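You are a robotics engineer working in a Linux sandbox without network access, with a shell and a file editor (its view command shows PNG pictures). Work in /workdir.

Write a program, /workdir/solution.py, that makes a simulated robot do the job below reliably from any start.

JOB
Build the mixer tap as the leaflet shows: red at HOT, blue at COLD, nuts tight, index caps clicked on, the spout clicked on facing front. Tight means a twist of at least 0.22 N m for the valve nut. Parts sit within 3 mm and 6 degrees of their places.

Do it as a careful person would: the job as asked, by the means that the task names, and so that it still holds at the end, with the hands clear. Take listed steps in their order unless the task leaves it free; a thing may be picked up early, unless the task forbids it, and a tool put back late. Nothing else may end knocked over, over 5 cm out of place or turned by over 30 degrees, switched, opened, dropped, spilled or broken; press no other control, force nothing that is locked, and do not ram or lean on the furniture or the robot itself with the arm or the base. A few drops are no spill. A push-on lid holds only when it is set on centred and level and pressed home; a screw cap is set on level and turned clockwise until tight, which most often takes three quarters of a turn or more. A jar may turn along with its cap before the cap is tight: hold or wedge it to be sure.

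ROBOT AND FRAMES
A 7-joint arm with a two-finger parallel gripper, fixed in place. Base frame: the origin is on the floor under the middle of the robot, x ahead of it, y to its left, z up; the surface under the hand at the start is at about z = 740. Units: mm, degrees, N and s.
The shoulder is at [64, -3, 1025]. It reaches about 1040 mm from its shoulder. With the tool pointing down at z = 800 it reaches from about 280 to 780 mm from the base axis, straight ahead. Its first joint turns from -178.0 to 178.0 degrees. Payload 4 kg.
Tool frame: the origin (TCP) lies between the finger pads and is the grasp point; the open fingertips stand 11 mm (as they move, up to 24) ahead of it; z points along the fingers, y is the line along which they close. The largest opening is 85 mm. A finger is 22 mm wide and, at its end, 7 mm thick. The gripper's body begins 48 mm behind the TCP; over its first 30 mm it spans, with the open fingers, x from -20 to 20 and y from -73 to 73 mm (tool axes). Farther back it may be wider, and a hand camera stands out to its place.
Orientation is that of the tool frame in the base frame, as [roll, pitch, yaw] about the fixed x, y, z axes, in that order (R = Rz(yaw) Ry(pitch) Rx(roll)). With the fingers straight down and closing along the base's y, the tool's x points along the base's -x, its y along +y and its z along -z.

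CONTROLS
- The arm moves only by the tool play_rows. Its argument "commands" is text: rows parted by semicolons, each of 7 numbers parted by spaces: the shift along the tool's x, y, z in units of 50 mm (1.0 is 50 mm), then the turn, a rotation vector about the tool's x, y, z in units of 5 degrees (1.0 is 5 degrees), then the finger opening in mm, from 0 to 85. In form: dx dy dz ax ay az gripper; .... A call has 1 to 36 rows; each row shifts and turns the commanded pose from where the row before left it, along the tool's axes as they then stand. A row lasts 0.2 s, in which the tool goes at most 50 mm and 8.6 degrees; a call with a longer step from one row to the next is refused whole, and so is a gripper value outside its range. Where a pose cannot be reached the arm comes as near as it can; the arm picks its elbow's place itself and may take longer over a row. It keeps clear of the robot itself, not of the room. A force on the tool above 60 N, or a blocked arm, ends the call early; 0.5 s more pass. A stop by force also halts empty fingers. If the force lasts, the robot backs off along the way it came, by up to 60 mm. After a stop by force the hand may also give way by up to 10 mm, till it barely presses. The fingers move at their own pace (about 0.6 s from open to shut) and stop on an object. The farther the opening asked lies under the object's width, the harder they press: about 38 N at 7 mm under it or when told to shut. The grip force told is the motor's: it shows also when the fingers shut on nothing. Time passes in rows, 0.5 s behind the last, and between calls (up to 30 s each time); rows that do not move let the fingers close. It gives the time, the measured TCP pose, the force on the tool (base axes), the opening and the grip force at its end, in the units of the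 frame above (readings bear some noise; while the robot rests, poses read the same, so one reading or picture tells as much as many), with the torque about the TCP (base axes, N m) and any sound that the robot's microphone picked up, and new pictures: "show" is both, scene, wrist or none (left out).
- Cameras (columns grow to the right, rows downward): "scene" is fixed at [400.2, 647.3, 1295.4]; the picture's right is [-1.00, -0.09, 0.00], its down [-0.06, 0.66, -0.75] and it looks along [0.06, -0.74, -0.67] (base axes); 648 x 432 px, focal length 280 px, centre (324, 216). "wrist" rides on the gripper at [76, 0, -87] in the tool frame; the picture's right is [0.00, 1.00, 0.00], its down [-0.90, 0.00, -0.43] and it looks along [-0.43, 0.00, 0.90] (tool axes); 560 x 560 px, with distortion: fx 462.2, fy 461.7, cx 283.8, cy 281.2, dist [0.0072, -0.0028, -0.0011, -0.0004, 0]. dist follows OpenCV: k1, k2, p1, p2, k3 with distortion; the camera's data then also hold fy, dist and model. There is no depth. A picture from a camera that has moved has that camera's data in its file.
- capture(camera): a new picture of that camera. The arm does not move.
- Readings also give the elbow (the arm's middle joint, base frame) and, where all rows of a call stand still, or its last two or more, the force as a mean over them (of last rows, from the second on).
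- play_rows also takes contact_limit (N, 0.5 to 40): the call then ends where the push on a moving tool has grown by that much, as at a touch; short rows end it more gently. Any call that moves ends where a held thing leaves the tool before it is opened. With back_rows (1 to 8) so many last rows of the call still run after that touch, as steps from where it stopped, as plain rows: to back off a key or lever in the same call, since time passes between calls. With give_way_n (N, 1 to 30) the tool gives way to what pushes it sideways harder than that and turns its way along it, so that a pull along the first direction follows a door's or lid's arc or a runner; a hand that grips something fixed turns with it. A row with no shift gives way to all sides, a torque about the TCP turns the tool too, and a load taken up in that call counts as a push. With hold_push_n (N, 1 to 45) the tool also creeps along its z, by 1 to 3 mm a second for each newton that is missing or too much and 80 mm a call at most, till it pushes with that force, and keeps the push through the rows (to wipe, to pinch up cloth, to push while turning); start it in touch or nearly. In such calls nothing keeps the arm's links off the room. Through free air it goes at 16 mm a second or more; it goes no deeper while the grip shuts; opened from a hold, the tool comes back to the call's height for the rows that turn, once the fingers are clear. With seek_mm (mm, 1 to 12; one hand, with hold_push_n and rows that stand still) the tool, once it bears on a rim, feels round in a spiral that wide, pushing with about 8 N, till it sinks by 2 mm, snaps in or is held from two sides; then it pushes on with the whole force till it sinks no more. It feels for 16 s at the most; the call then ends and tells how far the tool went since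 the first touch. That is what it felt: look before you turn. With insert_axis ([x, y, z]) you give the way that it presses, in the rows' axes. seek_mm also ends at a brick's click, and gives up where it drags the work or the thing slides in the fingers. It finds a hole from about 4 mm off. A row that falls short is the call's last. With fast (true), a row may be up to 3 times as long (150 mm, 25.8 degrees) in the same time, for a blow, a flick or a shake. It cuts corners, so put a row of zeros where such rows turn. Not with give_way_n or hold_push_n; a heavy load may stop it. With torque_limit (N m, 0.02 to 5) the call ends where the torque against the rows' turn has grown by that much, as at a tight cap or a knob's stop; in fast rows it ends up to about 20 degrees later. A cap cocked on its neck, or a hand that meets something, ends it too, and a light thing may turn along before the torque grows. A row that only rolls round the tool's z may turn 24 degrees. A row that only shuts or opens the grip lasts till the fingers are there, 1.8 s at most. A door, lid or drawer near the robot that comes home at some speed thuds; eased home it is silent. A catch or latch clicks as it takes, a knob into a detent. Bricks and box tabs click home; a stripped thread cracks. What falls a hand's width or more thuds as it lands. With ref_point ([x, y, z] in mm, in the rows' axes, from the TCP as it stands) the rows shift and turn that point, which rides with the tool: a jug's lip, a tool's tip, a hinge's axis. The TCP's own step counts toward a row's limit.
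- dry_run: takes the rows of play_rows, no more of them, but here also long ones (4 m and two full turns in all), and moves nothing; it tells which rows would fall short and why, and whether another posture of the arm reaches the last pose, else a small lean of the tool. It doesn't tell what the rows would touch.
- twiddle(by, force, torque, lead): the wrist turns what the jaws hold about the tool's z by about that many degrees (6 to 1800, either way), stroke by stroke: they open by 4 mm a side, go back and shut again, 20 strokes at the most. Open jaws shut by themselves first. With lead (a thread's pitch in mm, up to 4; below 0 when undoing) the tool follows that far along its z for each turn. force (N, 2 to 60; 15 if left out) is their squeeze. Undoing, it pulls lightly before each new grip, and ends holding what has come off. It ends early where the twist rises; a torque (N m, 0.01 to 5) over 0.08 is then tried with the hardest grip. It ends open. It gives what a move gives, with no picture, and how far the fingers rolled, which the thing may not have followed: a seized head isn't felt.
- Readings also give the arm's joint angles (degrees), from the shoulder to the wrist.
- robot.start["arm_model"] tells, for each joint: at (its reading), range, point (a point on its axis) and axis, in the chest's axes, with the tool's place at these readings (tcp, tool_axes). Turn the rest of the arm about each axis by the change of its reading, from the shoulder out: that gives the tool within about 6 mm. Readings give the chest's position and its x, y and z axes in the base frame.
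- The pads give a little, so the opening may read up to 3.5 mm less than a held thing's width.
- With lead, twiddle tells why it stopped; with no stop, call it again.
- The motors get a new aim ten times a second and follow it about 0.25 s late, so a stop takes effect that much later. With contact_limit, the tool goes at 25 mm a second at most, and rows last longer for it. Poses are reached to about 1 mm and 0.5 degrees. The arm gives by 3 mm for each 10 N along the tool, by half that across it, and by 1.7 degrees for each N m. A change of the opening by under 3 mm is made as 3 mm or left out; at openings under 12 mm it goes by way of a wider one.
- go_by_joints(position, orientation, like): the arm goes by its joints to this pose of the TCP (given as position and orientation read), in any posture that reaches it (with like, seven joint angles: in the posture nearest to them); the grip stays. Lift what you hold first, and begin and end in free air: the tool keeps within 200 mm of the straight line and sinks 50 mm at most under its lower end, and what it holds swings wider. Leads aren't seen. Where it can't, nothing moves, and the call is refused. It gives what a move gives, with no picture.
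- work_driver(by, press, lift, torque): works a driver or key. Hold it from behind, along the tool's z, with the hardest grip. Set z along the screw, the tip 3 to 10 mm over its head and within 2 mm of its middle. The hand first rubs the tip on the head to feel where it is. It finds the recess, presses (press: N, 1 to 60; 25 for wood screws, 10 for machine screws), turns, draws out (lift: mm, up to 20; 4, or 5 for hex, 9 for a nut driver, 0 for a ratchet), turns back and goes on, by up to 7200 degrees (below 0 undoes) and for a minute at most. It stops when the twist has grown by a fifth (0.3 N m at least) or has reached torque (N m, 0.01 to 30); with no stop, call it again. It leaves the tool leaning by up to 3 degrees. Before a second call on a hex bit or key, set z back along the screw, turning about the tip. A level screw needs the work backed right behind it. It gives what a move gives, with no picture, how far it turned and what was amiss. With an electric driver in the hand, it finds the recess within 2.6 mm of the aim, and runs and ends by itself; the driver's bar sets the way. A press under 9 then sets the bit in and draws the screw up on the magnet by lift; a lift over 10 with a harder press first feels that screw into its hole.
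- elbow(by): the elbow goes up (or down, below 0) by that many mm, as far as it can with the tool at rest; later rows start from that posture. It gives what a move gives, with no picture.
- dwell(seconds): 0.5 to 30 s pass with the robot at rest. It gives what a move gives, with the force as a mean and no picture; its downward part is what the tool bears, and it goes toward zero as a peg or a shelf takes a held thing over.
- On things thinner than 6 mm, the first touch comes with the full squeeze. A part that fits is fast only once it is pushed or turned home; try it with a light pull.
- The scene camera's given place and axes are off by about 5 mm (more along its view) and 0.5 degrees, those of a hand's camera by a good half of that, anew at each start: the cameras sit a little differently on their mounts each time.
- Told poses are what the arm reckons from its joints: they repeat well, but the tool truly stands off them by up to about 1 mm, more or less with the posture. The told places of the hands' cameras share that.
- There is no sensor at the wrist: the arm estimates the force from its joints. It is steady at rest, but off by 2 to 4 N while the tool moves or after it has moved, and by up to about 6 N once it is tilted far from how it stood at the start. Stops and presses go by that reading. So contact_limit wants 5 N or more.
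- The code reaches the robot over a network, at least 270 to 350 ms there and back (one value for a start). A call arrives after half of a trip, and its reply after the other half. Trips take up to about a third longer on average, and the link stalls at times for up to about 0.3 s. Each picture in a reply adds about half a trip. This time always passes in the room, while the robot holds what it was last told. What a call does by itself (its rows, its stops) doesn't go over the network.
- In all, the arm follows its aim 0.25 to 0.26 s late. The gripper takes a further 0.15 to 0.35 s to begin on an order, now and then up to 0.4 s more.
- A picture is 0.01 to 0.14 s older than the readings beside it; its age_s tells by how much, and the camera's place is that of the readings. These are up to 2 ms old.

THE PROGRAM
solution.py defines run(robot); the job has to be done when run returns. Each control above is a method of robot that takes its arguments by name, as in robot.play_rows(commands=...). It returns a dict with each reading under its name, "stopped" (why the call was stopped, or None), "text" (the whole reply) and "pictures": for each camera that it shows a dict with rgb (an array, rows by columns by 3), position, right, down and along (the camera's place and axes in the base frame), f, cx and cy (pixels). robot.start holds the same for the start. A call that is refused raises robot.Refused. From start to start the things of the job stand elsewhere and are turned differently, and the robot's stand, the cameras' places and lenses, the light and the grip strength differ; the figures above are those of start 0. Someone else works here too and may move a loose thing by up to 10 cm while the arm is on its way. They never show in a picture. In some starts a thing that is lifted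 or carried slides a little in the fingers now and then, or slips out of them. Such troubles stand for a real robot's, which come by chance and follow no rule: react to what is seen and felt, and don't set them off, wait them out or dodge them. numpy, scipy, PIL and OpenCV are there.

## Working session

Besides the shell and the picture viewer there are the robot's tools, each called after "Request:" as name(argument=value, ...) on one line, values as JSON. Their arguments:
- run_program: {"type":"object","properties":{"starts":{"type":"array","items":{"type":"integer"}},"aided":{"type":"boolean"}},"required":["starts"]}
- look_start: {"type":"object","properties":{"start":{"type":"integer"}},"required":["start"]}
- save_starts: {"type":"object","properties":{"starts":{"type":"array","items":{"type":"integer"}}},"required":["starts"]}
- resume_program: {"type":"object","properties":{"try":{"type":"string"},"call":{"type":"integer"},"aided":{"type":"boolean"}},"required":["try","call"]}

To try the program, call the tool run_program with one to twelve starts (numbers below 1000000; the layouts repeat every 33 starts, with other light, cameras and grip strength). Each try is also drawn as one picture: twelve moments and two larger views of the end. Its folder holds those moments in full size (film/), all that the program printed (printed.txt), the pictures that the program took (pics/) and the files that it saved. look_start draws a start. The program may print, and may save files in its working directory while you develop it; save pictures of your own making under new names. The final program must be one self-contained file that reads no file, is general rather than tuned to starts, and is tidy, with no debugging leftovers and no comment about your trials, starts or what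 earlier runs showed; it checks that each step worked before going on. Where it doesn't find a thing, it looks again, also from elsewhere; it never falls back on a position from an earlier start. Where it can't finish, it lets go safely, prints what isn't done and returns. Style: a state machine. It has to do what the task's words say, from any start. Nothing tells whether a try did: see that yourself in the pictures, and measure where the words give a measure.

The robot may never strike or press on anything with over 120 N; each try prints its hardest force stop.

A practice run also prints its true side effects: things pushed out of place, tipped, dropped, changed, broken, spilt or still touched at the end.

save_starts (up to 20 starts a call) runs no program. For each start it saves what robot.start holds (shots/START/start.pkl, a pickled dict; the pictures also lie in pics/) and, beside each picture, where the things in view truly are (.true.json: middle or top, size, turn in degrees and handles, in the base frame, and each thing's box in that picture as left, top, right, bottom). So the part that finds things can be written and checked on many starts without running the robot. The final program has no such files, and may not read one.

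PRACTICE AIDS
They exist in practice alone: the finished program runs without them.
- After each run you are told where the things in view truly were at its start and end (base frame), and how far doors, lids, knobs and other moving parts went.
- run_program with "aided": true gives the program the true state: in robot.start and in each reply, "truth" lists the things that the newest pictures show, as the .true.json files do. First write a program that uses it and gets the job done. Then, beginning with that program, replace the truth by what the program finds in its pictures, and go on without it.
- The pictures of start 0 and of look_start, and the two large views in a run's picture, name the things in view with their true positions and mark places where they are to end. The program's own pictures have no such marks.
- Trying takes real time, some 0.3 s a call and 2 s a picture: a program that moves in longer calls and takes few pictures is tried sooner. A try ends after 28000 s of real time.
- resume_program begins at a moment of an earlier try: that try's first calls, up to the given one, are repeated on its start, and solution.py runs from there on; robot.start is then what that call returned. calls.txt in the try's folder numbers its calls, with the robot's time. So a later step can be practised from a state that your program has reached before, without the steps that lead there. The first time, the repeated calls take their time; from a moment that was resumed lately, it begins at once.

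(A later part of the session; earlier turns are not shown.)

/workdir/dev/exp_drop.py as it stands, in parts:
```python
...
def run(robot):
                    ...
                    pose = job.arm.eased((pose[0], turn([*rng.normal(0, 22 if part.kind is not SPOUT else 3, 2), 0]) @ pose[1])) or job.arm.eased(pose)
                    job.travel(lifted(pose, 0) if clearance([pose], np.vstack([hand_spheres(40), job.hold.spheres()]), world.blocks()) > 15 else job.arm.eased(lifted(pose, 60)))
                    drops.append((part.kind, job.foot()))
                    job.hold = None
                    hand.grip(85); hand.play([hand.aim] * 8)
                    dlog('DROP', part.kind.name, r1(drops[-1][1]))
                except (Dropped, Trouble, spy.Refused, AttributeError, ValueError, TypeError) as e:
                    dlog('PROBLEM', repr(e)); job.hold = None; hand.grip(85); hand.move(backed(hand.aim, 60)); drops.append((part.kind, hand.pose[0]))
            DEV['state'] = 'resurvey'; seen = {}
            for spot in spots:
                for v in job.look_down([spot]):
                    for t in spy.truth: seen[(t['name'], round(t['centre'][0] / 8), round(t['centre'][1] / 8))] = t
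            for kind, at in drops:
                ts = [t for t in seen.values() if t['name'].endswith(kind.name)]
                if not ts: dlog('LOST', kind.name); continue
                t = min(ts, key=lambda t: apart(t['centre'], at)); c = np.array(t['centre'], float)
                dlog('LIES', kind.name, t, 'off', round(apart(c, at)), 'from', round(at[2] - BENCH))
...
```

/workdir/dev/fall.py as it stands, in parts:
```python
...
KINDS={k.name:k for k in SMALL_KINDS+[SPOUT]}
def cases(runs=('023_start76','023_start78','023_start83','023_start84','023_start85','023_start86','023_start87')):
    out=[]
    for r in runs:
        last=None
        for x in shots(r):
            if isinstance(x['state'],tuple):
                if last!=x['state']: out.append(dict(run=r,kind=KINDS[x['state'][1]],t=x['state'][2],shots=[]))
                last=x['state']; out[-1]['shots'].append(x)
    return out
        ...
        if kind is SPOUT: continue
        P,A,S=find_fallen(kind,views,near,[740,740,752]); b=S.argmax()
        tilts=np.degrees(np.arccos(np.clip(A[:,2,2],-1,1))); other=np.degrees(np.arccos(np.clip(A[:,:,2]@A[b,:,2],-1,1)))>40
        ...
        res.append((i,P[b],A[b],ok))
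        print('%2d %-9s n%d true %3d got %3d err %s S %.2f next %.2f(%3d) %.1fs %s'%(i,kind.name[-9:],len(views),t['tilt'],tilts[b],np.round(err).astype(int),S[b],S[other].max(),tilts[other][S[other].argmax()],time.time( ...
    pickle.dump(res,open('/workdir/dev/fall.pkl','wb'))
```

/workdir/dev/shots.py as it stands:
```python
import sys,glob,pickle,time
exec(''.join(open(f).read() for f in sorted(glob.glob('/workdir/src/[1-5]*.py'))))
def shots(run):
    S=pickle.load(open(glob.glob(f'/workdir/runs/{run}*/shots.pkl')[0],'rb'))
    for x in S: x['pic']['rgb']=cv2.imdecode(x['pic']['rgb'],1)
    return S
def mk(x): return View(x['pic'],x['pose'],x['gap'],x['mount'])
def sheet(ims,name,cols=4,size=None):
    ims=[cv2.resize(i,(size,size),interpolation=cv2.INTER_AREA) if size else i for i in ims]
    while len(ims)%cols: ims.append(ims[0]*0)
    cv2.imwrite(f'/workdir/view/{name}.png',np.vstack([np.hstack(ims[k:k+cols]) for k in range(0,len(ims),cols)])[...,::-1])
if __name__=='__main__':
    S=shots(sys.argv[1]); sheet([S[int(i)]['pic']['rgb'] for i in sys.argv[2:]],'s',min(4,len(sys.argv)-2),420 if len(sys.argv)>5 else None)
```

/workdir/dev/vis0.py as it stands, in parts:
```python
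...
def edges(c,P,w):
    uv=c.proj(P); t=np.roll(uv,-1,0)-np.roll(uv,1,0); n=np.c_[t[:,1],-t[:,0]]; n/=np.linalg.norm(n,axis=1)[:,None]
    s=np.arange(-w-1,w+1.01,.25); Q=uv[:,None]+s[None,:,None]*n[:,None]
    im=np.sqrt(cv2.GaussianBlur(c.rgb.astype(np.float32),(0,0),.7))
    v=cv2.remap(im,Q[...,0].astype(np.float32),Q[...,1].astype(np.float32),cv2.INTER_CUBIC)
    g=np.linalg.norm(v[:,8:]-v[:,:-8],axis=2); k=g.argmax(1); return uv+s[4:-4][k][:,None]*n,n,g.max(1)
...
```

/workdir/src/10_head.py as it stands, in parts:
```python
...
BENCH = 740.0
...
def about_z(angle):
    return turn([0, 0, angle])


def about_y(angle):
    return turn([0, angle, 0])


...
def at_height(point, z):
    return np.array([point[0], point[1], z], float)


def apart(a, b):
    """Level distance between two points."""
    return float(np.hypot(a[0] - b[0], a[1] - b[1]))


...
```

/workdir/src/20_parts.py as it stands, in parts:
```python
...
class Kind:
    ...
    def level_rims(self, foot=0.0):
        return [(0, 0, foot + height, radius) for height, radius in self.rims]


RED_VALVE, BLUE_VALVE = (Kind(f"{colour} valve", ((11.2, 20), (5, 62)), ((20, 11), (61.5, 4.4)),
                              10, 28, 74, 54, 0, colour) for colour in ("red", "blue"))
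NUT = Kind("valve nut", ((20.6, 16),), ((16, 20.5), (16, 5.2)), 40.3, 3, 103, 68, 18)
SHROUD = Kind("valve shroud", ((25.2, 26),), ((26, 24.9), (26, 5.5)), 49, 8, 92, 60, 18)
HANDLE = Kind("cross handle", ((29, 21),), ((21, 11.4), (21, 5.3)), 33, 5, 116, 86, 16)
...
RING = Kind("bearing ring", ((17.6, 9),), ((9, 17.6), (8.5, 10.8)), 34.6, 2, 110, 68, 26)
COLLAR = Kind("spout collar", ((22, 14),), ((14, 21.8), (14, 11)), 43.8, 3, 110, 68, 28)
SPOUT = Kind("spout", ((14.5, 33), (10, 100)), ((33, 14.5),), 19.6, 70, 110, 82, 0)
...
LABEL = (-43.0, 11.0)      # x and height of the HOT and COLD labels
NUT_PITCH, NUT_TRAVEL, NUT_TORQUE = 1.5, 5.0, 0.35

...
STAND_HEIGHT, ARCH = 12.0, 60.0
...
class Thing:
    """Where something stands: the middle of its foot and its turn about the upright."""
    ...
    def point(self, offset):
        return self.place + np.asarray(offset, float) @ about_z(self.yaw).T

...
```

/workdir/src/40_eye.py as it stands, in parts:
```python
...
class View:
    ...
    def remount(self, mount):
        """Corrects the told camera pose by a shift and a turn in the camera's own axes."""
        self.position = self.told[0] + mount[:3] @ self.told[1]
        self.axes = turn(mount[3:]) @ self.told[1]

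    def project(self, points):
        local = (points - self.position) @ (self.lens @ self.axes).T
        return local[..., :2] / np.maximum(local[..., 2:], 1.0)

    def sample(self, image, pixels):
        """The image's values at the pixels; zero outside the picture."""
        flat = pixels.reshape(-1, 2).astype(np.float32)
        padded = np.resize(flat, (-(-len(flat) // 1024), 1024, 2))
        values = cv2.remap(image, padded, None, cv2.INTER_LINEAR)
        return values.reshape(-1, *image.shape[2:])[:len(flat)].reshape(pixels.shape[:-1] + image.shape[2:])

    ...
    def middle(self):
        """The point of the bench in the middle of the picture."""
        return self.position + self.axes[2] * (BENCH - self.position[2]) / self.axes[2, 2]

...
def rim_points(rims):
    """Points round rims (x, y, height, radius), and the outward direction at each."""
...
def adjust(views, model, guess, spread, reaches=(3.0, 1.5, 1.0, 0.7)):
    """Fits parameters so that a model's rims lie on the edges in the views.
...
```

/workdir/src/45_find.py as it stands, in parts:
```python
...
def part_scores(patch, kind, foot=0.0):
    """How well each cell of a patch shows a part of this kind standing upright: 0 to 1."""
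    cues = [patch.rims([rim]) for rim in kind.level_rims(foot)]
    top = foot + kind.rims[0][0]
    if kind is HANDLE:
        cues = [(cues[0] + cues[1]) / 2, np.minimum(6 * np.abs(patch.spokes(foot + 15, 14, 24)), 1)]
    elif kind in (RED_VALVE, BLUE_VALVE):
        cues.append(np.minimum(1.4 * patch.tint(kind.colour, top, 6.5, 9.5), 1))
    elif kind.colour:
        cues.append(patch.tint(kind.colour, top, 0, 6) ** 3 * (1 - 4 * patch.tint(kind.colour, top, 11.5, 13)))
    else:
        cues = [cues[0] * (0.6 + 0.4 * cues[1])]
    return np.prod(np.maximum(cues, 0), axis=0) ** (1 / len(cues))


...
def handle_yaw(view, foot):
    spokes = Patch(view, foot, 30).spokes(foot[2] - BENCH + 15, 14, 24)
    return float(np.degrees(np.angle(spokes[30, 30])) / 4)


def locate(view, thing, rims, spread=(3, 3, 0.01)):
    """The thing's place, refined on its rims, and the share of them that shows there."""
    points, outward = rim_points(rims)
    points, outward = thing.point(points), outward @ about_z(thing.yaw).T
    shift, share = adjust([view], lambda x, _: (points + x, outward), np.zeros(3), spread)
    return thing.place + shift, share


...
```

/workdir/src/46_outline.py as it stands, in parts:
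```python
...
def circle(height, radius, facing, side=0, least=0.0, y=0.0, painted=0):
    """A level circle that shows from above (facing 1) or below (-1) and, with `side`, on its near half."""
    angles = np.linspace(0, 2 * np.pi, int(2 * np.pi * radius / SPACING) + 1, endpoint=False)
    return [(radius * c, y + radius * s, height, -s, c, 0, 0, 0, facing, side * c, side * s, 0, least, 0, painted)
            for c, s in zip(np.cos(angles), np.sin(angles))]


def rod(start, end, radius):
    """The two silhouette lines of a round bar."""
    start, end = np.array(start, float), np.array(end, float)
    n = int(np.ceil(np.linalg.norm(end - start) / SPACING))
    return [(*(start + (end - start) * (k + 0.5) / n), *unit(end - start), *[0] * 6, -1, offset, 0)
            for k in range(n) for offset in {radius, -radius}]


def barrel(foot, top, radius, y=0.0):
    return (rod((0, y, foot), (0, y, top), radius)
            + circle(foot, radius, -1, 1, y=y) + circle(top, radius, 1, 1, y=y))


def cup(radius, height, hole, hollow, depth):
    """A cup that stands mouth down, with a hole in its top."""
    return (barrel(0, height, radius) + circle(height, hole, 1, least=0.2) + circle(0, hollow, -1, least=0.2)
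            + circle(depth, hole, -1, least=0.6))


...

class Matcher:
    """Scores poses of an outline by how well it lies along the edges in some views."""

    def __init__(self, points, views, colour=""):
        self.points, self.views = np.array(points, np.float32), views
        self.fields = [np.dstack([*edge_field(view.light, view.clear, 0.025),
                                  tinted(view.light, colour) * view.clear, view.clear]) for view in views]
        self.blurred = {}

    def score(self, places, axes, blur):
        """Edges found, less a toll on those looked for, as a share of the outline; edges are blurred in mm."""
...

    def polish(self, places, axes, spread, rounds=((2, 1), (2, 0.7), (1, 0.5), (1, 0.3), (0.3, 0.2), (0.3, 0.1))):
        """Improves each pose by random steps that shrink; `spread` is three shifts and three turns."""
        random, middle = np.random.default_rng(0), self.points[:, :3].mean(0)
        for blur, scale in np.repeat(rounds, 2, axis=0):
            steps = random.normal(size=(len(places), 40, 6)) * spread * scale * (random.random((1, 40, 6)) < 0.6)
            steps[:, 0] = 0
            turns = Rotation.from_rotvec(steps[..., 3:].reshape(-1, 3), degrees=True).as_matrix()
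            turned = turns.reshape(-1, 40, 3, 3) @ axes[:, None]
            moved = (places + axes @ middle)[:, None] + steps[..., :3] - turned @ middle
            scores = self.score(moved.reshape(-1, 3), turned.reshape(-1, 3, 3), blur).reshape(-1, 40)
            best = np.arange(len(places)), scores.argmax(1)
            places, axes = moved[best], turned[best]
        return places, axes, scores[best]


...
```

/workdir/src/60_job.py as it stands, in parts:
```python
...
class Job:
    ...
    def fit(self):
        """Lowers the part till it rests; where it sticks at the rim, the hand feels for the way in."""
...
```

View /workdir/view/f.png

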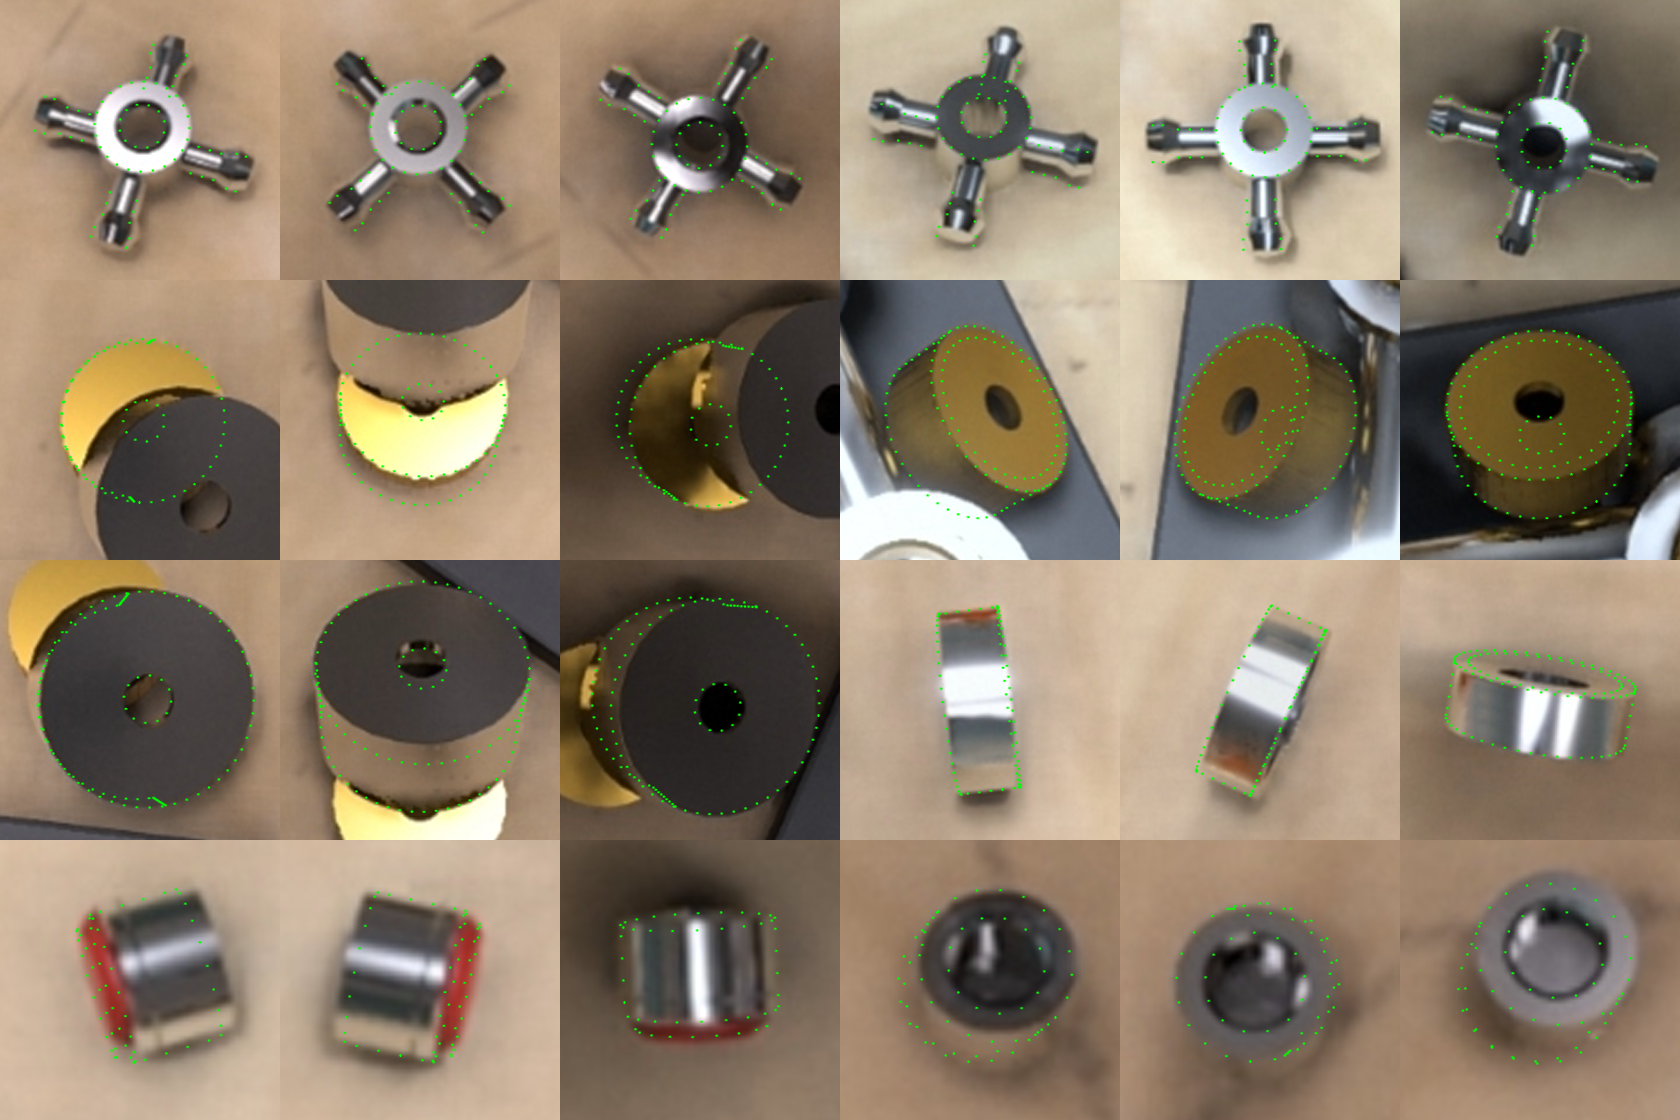

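```bash
cd /workdir && cat > dev/t4.py <<'E'
exec(open('/workdir/dev/fall.py').read().split("if __name__=='__main__':\n    C")[0])
C=cases()
def flat_pose(c,rims):
    kind,t=c['kind'],c['t']; views=[mk(x) for x in c['shots']]
    up=t['tilt']==0; foot=np.array(t['centre'],float); foot[2]=t['foot_top_z'][0]
    P,O=rim_points(rims)
    x,share=adjust(views,lambda x,_:(P+foot+x,O),np.zeros(3),(2,2,1))
    return views,foot+x,share
for c in C:
    kind,t=c['kind'],c['t']
    if t['tilt'] not in (0,180) or len(c['shots'])<2 or kind in (RED_VALVE,BLUE_VALVE,RING): continue
    r0={HANDLE:11.4,NUT:20.5,SHROUD:24.9,COLLAR:21.8}.get(kind,9.4)
    views,foot,share=flat_pose(c,[(0,0,kind.height,r0)])
    def peaks(vals,xs,k=3):
        i=[j for j in range(1,len(xs)-1) if vals[j]>=max(vals[j-1],vals[j+1])]; i=sorted(i,key=lambda j:-vals[j])[:k]
        return ' '.join('%.1f:%.2f'%(xs[j],vals[j]) for j in sorted(i))
    M=Matcher(circle(0,1,1),views); I=np.eye(3)[None]
    def sc(points,axes=I):
        M.points=np.array(points,np.float32); return M.score(foot[None],axes,0.2)[0]
    rs=np.arange(3,r0+2,0.1)
    out='%-7s %3d dz %.1f radii %s'%(kind.name[-7:],t['tilt'],foot[2]-t['foot_top_z'][0],peaks([sc(circle(kind.height,r,1)) for r in rs],rs))
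    if kind is HANDLE:
        best=max((sc([p for a in range(4) for p in rod(about_z(y+90*a)@[13,0,h],about_z(y+90*a)@[21,0,h],r)]),y,h,r) for y in range(0,90,2) for h in range(5,18) for r in (3.5,4,4.5))
        y=best[1]
        best=max((sc([p for a in range(4) for p in rod(about_z(yy+90*a)@[13,0,h],about_z(yy+90*a)@[21,0,h],r)]),yy,h,r) for yy in (y-1,y,y+1) for h in np.arange(5,18,.5) for r in np.arange(3,5,.2))
        out+=' arms %.2f yaw %d h %.1f r %.1f'%best
    elif t['tilt']==180 and not kind.colour:
        b=max((sc(circle(h,r,1)),h,r) for h in np.arange(0,kind.height-2,.5) for r in np.arange(4,12,.2)); out+=' hole %.2f h %.1f r %.1f'%b
    print(out)
E
python dev/t4.py | sort
```

```text
 collar   0 dz 0.3 radii 6.2:0.06 10.9:0.50 22.0:0.52
 collar   0 dz 0.4 radii 7.5:-0.04 10.7:0.44 22.1:0.59
 collar 180 dz 1.7 radii 17.8:0.47 19.1:0.38 22.0:0.66 hole 0.66 h 4.0 r 11.8
 handle   0 dz -0.3 radii 3.3:-0.09 5.3:0.42 11.5:0.29 arms 0.30 yaw 56 h 5.0 r 3.0
 handle 180 dz -0.6 radii 5.3:0.14 6.9:0.47 11.6:0.41 arms 0.22 yaw 8 h 5.0 r 3.8
 handle 180 dz 0.1 radii 5.3:0.05 7.0:0.38 11.3:0.25 arms 0.22 yaw 17 h 6.5 r 3.8
 handle 180 dz 0.2 radii 5.7:0.03 6.7:0.47 11.4:0.37 arms 0.18 yaw 15 h 13.5 r 3.0
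 shroud   0 dz 0.1 radii 5.8:0.44 24.8:0.45 25.0:0.45
 shroud 180 dz -5.0 radii 20.0:0.04 21.6:0.15 25.0:0.40 hole 0.18 h 4.0 r 5.4
dex cap 180 dz -0.1 radii 5.0:0.12 6.5:0.23 9.3:0.55
dex cap 180 dz -0.2 radii 5.7:0.33 6.4:0.39 9.6:0.53
dex cap 180 dz 0.3 radii 5.3:0.23 6.6:0.23 9.4:0.57
dex cap 180 dz 0.3 radii 5.3:0.24 6.5:0.37 9.5:0.59
dex cap 180 dz 0.6 radii 3.3:-0.03 6.3:0.42 9.6:0.59
dex cap 180 dz 0.6 radii 5.5:0.22 6.5:0.35 9.6:0.58
dex cap 180 dz 0.7 radii 5.4:0.27 6.3:0.38 9.6:0.58
lve nut   0 dz -0.7 radii 4.5:-0.13 6.1:-0.13 20.6:0.20
lve nut 180 dz -10.1 radii 6.5:0.29 16.5:0.34 16.7:0.34 hole 0.39 h 12.0 r 6.8
lve nut 180 dz -6.4 radii 16.8:0.27 20.7:0.28 21.1:0.27 hole 0.32 h 8.5 r 5.8
lve nut 180 dz -7.5 radii 16.1:0.24 16.9:0.23 20.2:0.27 hole 0.23 h 10.0 r 6.2
lve nut 180 dz -8.4 radii 15.3:0.28 16.3:0.29 19.7:0.31 hole 0.35 h 12.0 r 6.2
lve nut 180 dz -8.9 radii 6.4:0.40 16.7:0.37 20.0:0.33 hole 0.45 h 13.5 r 6.4
lve nut 180 dz -8.9 radii 6.5:0.41 16.6:0.39 20.0:0.28 hole 0.58 h 13.0 r 6.6
lve nut 180 dz 0.0 radii 13.3:0.06 17.9:0.52 20.6:0.45 hole 0.55 h 4.5 r 6.8
```

```bash
cd /workdir && cat > dev/t5.py <<'E'
exec(open('/workdir/dev/fall.py').read().split("if __name__=='__main__':\n    C")[0])
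# handle close looks: large crops, and a scan of the arms' height by the knobs' end rims
ims=[]; data=[]
for r in ('021_start66','021_start67','021_start68','021_start69','022_start71','022_start72','022_start74','022_start75'):
    for x in shots(r):
        if x['state']=='approach' and x['step'] in (6,7):
            v=mk(x); t=min([t for t in x['truth'] if 'handle' in t['name']],key=lambda t:apart(t['centre'],v.middle()))
            if apart(t['centre'],v.middle())>40: continue
            foot=at_height(t['centre'],740); foot=locate(v,Thing(foot),HANDLE.level_rims())[0]; data.append((v,foot,t['yaw']))
            c=v.project(foot+[0,0,12]); ims.append(cv2.resize(cv2.getRectSubPix(x['pic']['rgb'],(170,170),(float(c[0]),float(c[1]))),(340,340),interpolation=cv2.INTER_CUBIC))
sheet(ims[:5],'f',5)
Ms=[Matcher(circle(0,1,1),[v]) for v,_,_ in data]
def sc(points):
    tot=0
    for M,(v,foot,yaw) in zip(Ms,data):
        M.points=np.array([p for a in range(4) for p in points(about_z(90*a))],np.float32); tot+=M.score(foot[None],about_z(yaw)[None],0.2)[0]
    return tot/len(data)
for name,(a,b) in dict(arm=(13,20),knob=(23,26)).items():
    print(name,'rows h, cols r',np.arange(3,6.1,.3).round(1))
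    for h in range(8,18): print(h,' '.join('%5.2f'%sc(lambda R:rod(R@[a,0,h],R@[b,0,h],r)) for r in np.arange(3,6.1,.3)))
E
python dev/t5.py
```

```text
arm rows h, cols r [3.  3.3 3.6 3.9 4.2 4.5 4.8 5.1 5.4 5.7 6. ]
8  0.22  0.14 -0.01 -0.11 -0.11 -0.03  0.02  0.01 -0.02 -0.03 -0.04
9  0.26  0.19  0.06 -0.02 -0.01  0.01 -0.02 -0.04 -0.04 -0.06 -0.09
10  0.21  0.20  0.19  0.17  0.08 -0.02 -0.08 -0.08 -0.09 -0.11 -0.14
11  0.12  0.21  0.32  0.31  0.14 -0.03 -0.11 -0.14 -0.17 -0.18 -0.18
12  0.08  0.23  0.34  0.32  0.20  0.04 -0.11 -0.20 -0.24 -0.23 -0.19
13  0.15  0.23  0.24  0.25  0.24  0.13 -0.06 -0.21 -0.26 -0.24 -0.20
14  0.24  0.17  0.14  0.17  0.20  0.15  0.03 -0.12 -0.21 -0.23 -0.20
15  0.25  0.14  0.09  0.09  0.09  0.11  0.10  0.02 -0.10 -0.18 -0.19
16  0.21  0.16  0.07  0.01  0.00  0.05  0.11  0.11  0.03 -0.08 -0.16
17  0.14  0.14  0.07 -0.02 -0.04  0.01  0.08  0.13  0.12  0.02 -0.09
knob rows h, cols r [3.  3.3 3.6 3.9 4.2 4.5 4.8 5.1 5.4 5.7 6. ]
8  0.06  0.06  0.06  0.05  0.03 -0.02 -0.07 -0.08 -0.06 -0.07 -0.10
9  0.13  0.12  0.10  0.09  0.06  0.04  0.03  0.02 -0.02 -0.09 -0.15
10  0.17  0.16  0.13  0.08  0.06  0.08  0.12  0.12  0.03 -0.09 -0.17
11  0.19  0.17  0.13  0.09  0.08  0.13  0.17  0.15  0.07 -0.04 -0.13
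12  0.19  0.14  0.12  0.13  0.15  0.17  0.16  0.12  0.08  0.04 -0.03
13  0.18  0.14  0.13  0.17  0.22  0.21  0.12  0.06  0.06  0.08  0.03
14  0.11  0.14  0.17  0.22  0.24  0.20  0.10  0.02  0.01  0.01 -0.02
15 -0.02  0.05  0.16  0.21  0.17  0.12  0.08  0.02 -0.06 -0.11 -0.12
16 -0.10 -0.05  0.03  0.06  0.04  0.02  0.03 -0.00 -0.09 -0.17 -0.19
17 -0.08 -0.07 -0.07 -0.07 -0.07 -0.06 -0.07 -0.09 -0.12 -0.16 -0.18
```

```bash
cd /workdir && python - <<'E'
p='/workdir/src/46_outline.py'; s=open(p).read()
a=s.index('def cup('); b=s.index('class Matcher')
s=s[:a]+'''def cup(radius, height, hole, mouth, *inside):
    """A round part with a hole in its top and a mouth below; `inside` is a circle that shows through that."""
    return (barrel(0, height, radius) + circle(height, hole, 1, least=0.2) + circle(0, mouth, -1, least=0.2)
            + (circle(*inside, -1, least=0.6) if inside else []))


def outline(kind):
    if kind in (RED_VALVE, BLUE_VALVE):
        return (barrel(0, 20, 11) + rod((0, 0, 22), (0, 0, 62), 4.6) + circle(62, 4.6, 1, 1)
                + circle(6, 11, 0, 1, 0.2) + circle(14, 11, 0, 1, 0.2) + circle(17, 11, 0, 1, 0.4, painted=1))
    if kind.colour:
        return (barrel(0, 11.5, 9.5) + circle(0, 6.4, -1, least=0.2) + circle(13, 8.5, 1, 1)
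                + circle(12.7, 7.8, 0.7, 1, 0.3, painted=1))
    if kind is HANDLE:
        arms = [np.array([[r, 0, ARM_HEIGHT] for r in (13, 20, 23, 26)]) @ about_z(a) for a in (0, 90, 180, 270)]
        return cup(11.4, 21, 5.3, 6.9) + [point for a, b, c, d in arms for point in rod(a, b, 3.7) + rod(c, d, 4.7)]
    if kind is SPOUT:
        arch = [(0, ARCH - ARCH * np.cos(a), 100 + ARCH * np.sin(a)) for a in np.linspace(0, np.pi, 32)]
        path = [(0, 0, 36)] + arch + [(0, 2 * ARCH, 88)]
        return (barrel(0, 33, 14.5) + barrel(72, 86, 12, 2 * ARCH)
                + [point for a, b in zip(path, path[1:]) for point in rod(a, b, 10)])
    return cup(*{NUT: (20.6, 16, 5.5, 17.9, 11.5, 6.5), SHROUD: (24.9, 26, 5.7, 22.5, 22, 5.5),
                 RING: (17.6, 9, 10.8, 10.8), COLLAR: (22, 14, 10.9, 18.3, 10, 11.5)}[kind])


'''+s[b:]
a=s.index('    def polish(')
s=s[:a]+'''    def best(self, places, axes, count):
        """The poses that score best on blurred edges."""
        scores = [self.score(places[k:k + 1000], axes[k:k + 1000], 2) for k in range(0, len(places), 1000)]
        best = np.argsort(-np.concatenate(scores))[:count]
        return places[best], axes[best]

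    def lowest(self, axes):
        """How far the outline reaches below its origin."""
        return -(axes[..., 2, :] @ self.points[:, :3].T).min(-1)

    def polish(self, places, axes, spread):
        """Improves each pose by random steps that shrink; `spread` is three shifts and three turns."""
        random, middle = np.random.default_rng(0), self.points[:, :3].mean(0)
        for blur, scale in zip(np.repeat([2, 1, 0.3], 6), np.geomspace(1.2, 0.08, 18)):
            shape = len(places), 32, 6
            steps = random.normal(size=shape) * spread * scale * (random.random(shape) < 0.6)
            steps[:, 0] = 0
            turns = Rotation.from_rotvec(steps[..., 3:].reshape(-1, 3), degrees=True).as_matrix()
            turned = turns.reshape(-1, 32, 3, 3) @ axes[:, None]
            moved = (places + axes @ middle)[:, None] + steps[..., :3] - turned @ middle
            scores = self.score(moved.reshape(-1, 3), turned.reshape(-1, 3, 3), blur).reshape(-1, 32)
            scores -= 0.02 * np.maximum(BENCH - 1.5 + self.lowest(turned) - moved[..., 2], 0)
            best = np.arange(len(places)), scores.argmax(1)
            places, axes = moved[best], turned[best]
        return list(zip(scores[best], places, axes))


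def find_fallen(kind, views, near, floors):
    """The pose of a part that rests in some way at about this place: its foot, its axes and a score."""
    matcher, random = Matcher(outline(kind), views, kind.colour), np.random.default_rng(0)
    table, fits = matcher.points, []
    for tilt, scatter, n in ((0, 0, 600), (180, 0, 600), (92, 2, 4000), (90, 45, 4000)):
        n *= 4 if kind is SPOUT else 1
        angles = random.uniform(-180, 180, (n, 3))
        angles[:, 1] = random.normal(tilt, scatter, n)
        if kind is SPOUT:
            angles[:, 2] = random.normal(180 * (np.arange(n) % 2), 3 * scatter)
        axes = Rotation.from_euler("ZYZ", angles, degrees=True).as_matrix()
        anchors = table[random.integers(len(table), size=n), :3] * [0, kind is SPOUT, 1]
        places = near + random.normal(0, 6, (n, 3)) - np.einsum("mij,mj->mi", axes, anchors)
        places[:, 2] = random.choice(floors, n) + matcher.lowest(axes)
        places, axes = matcher.best(places, axes, 6)
        if scatter < 5:
            fits += matcher.polish(places, axes, [3, 3, 0.5, scatter, scatter, 8])
        else:
            places, axes = (np.concatenate([seeds, [fit[k] for fit in fits[::3]]]) for k, seeds in ((1, places), (2, axes)))
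            fits += [(score - 0.025, *pose) for score, *pose in matcher.polish(places, axes, [3, 3, 3, 8, 8, 8])]
    if kind is not SPOUT:
        _, place, axes = max(fits, key=lambda fit: fit[0])
        flipped = place + axes[:, 2] * kind.height, axes @ about_y(180)
        fits += [(score - 0.025, *pose) for score, *pose in
                 matcher.polish(*(np.array([item] * 2) for item in flipped), [1.5, 1.5, 1.5, 4, 4, 4])]
    return [np.array(x) for x in zip(*fits)]
'''
open(p,'w').write(s)
p='/workdir/src/20_parts.py'; s=open(p).read()
s=s.replace("NUT_PITCH, NUT_TRAVEL","ARM_HEIGHT = 11.7          # of a handle's four arms\nNUT_PITCH, NUT_TRAVEL",1); open(p,'w').write(s)
p='/workdir/src/45_find.py'; s=open(p).read()
s=s.replace("foot + 15, 14","foot + ARM_HEIGHT, 14").replace("BENCH + 15, 14","BENCH + ARM_HEIGHT, 14"); open(p,'w').write(s)
p='/workdir/dev/fall.py'; s=open(p).read()
s=s.replace("P,A,S=find","S,P,A=find").replace("""        print('%2d""","""        if not ok or S[b]-S[other].max()<0.05 and kind is not RING or S[b]<0.12: print('%2d"""); open(p,'w').write(s)
E
python dev/fall.py | sort -k2,3 -s
```

```text
13 index cap n4 true 180 got 180 err [ 0 -1 -1] S 0.16 next 0.11( 14) 1.2s 
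35 index cap n3 true  87 got  85 err [-1  0  0] S 0.16 next 0.12(  0) 0.9s 
20 ss handle n4 true 180 got 179 err [1 0 0] S 0.10 next 0.06(  0) 1.4s 
46 ss handle n3 true 180 got 179 err [0 0 0] S 0.15 next 0.10(  0) 1.1s 
33 ut collar n3 true  90 got  90 err [ 0 -1  0] S 0.06 next 0.06( 90) 1.5s 
43 ut collar n3 true  90 got  89 err [0 0 0] S 0.08 next 0.08( 90) 1.6s 
 4 valve nut n3 true   0 got   0 err [ 1 -1 -1] S 0.05 next -0.01( 98) 1.4s 
 5 ve shroud n3 true  25 got  12 err [ 3 -2 -1] S 0.08 next 0.05(165) 1.6s BAD
50 ve shroud n2 true  90 got  90 err [0 0 2] S 0.16 next 0.13( 89) 1.1s 
```

```bash
cd /workdir && cat >> src/46_outline.py <<'E'


def find_changes(views, earlier, grid):
    """The places, on a grid of points, where the views show edges that earlier ones do not; best first."""
    def contrast(light):
        return np.sqrt(sum(cv2.Sobel(light, cv2.CV_32F, *order, scale=1 / 8) ** 2 for order in ((1, 0), (0, 1))).sum(-1))

    total, count = 0, 0.5
    for view in views:
        before = min(earlier, key=lambda other: np.linalg.norm(other.position - view.position))
        corners = view.middle() + [(x, y, 0) for x in (-200, 200) for y in (-200, 200)]
        warp = cv2.getPerspectiveTransform(*(np.float32(v.project(corners)) for v in (before, view)))
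        known, clear = (cv2.warpPerspective(image, warp, view.size) for image in (contrast(before.light), before.clear))
        new = np.clip((contrast(view.light) - 1.3 * cv2.dilate(known, np.ones((3, 3), np.uint8))) / 0.05 - 0.4, 0, 1)
        clear = np.float32(clear * view.clear)
        total = total + view.sample(cv2.GaussianBlur(new * clear, (0, 0), 8), view.project(grid))
        count = count + view.sample(cv2.GaussianBlur(clear, (0, 0), 8), view.project(grid))
    change = total / count
    peaks = (change > 0.01) & (change == cv2.dilate(change, np.ones((15, 15), np.uint8)))
    return grid[peaks][np.argsort(-change[peaks])], np.sort(change[peaks])[::-1]
E
cat > dev/t6.py <<'E'
exec(open('/workdir/dev/fall.py').read().split("if __name__=='__main__':\n    C")[0])
for r in ('023_start76','023_start78','023_start83','023_start84','023_start85','023_start86','023_start87'):
    S=shots(r); first=[x for x in S if x['state']=='survey'][:8]; mount=S[-1]['mount']; tap=Thing(*S[-1]['tap'])
    rounds=[]; last=None
    for x in S:
        if x['state']=='resurvey':
            if last!='resurvey': rounds.append([])
            rounds[-1].append(x)
        last=x['state']
    rounds=[q[k:k+8] for q in rounds for k in range(0,len(q),8)]
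    grid=tap.point(np.stack(np.meshgrid(np.arange(-400,421,3),np.arange(-600,601,3),[10]),-1)[:,:,0])
    prev=first
    for q in rounds:
        old=[mk(x) for x in prev]; [v.remount(mount) for v in old]; new=[mk(x) for x in q]
        T0=[t for x in prev for t in x['truth']]; T=[]
        for t in [t for x in q for t in x['truth']]:
            if not any(o['name']==t['name'] and np.linalg.norm(np.subtract(o['centre'],t['centre']))<4 and abs(o['tilt']-t['tilt'])<5 for o in T0+T) and t['name']!='leaflet': T.append(t)
        t0=time.time(); P,V=find_changes(new,old,grid); out=[]; hit=set()
        for p,v in list(zip(P,V))[:9]:
            t=min(T,key=lambda t:apart(t['centre'],p),default=None); d=t and apart(t['centre'],p)
            if t and d<(100 if 'spout'==t['name'][-5:] else 30): out.append('%s%d:%.0f'%(t['name'].split()[-1][:3],d,100*v)); hit.add(id(t))
            else: out.append('?%.0f'%(100*v))
        print(r[-2:],len(q),' '.join(out),'| missed',[(t['name'][-6:],t['centre']) for t in T if id(t) not in hit])
        prev=q
print(time.time()-t0)
E
python dev/t6.py
```

```text
76 8 han6:64 val0:64 cap3:51 nut15:47 ?30 ?30 ?29 ?23 ?23 | missed []
76 8 val17:76 col15:50 shr12:45 shr20:45 shr3:27 ?4 ?3 ?2 ?1 | missed []
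76 8 ?62 ?50 ?47 ?38 ?2 ?2 ?2 ?1 ?1 | missed []
76 8 ?69 ?58 ?47 ?42 ?38 ?6 ?6 ?5 ?5 | missed []
78 8 rin9:48 shr25:40 cap3:38 cap2:35 ?3 ?2 ?2 ?2 ?1 | missed [('ve nut', [46.0, 159.0, 760.0])]
78 8 val15:73 han9:44 ?2 ?1 ?1 | missed []
78 8 val16:76 han5:62 shr9:38 col4:37 ?3 ?2 ?2 ?2 ?2 | missed []
78 8 spo68:68 spo58:64 spo63:55 spo74:42 ?9 ?5 spo86:2 ?2 ?1 | missed []
83 8 val14:71 han4:56 nut20:36 cap2:35 nut19:28 ?9 ?7 ?7 ?5 | missed []
83 8 han4:55 nut13:55 val2:54 cap1:46 ?3 ?3 ?2 ?2 ?2 | missed []
83 8 rin8:42 val24:37 shr6:28 shr26:26 col13:23 ?7 ?6 ?2 ?2 | missed []
83 8 spo71:66 spo72:64 spo73:62 spo66:62 ?37 ?34 ?34 ?33 ?33 | missed []
84 8 han2:69 shr4:41 col7:38 nut19:33 ?13 ?10 ?7 ?7 ?5 | missed []
84 8 han8:60 cap0:48 rin13:45 nut16:39 ?2 ?1 | missed []
84 8 val15:79 val12:58 cap0:33 ?1 ?1 ?1 ?1 | missed []
84 8 spo61:65 spo71:64 spo70:61 ?60 han17:58 spo64:55 spo6:9 ?3 ?3 | missed []
85 8 nut11:51 rin9:45 ?11 ?9 ?8 ?7 ?7 ?7 ?6 | missed []
85 8 ?68 ?58 ?53 ?37 ?3 ?1 ?1 ?1 ?1 | missed []
85 8 ?63 ?55 ?53 ?40 ?31 ?3 ?2 ?1 | missed []
85 8 ?64 ?51 ?43 ?24 ?18 ?2 ?1 | missed []
86 8 han14:58 han15:56 nut10:51 col9:36 val9:24 ?5 ?2 ?2 ?1 | missed []
86 8 cap1:64 han13:48 shr23:35 ?7 ?5 ?5 ?4 ?3 ?2 | missed []
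86 8 shr19:56 nut14:53 cap5:45 rin9:43 ?5 ?3 ?2 ?2 ?2 | missed []
86 8 ?66 spo66:57 ?54 spo63:49 spo83:14 ?10 ?10 ?9 ?3 | missed [('ve nut', [641.0, 54.0, 760.0])]
87 8 val15:73 han20:30 spo37:27 han19:26 spo35:25 ?15 spo64:10 ?9 ?8 | missed [('shroud', [1017.0, -389.0, 765.0]), ('ve nut', [847.0, -919.0, 761.0])]
87 8 han9:63 col10:56 nut16:49 cap2:39 spo20:22 spo56:5 spo96:4 ?2 ?1 | missed []
87 8 val16:74 cap1:59 rin9:35 ?16 ?9 ?1 ?1 | missed [('shroud', [979.0, -987.0, 768.0])]
87 8 spo70:69 spo73:66 spo73:66 ?25 ?22 ?22 ?20 ?20 ?18 | missed []
0.25467824935913086
```

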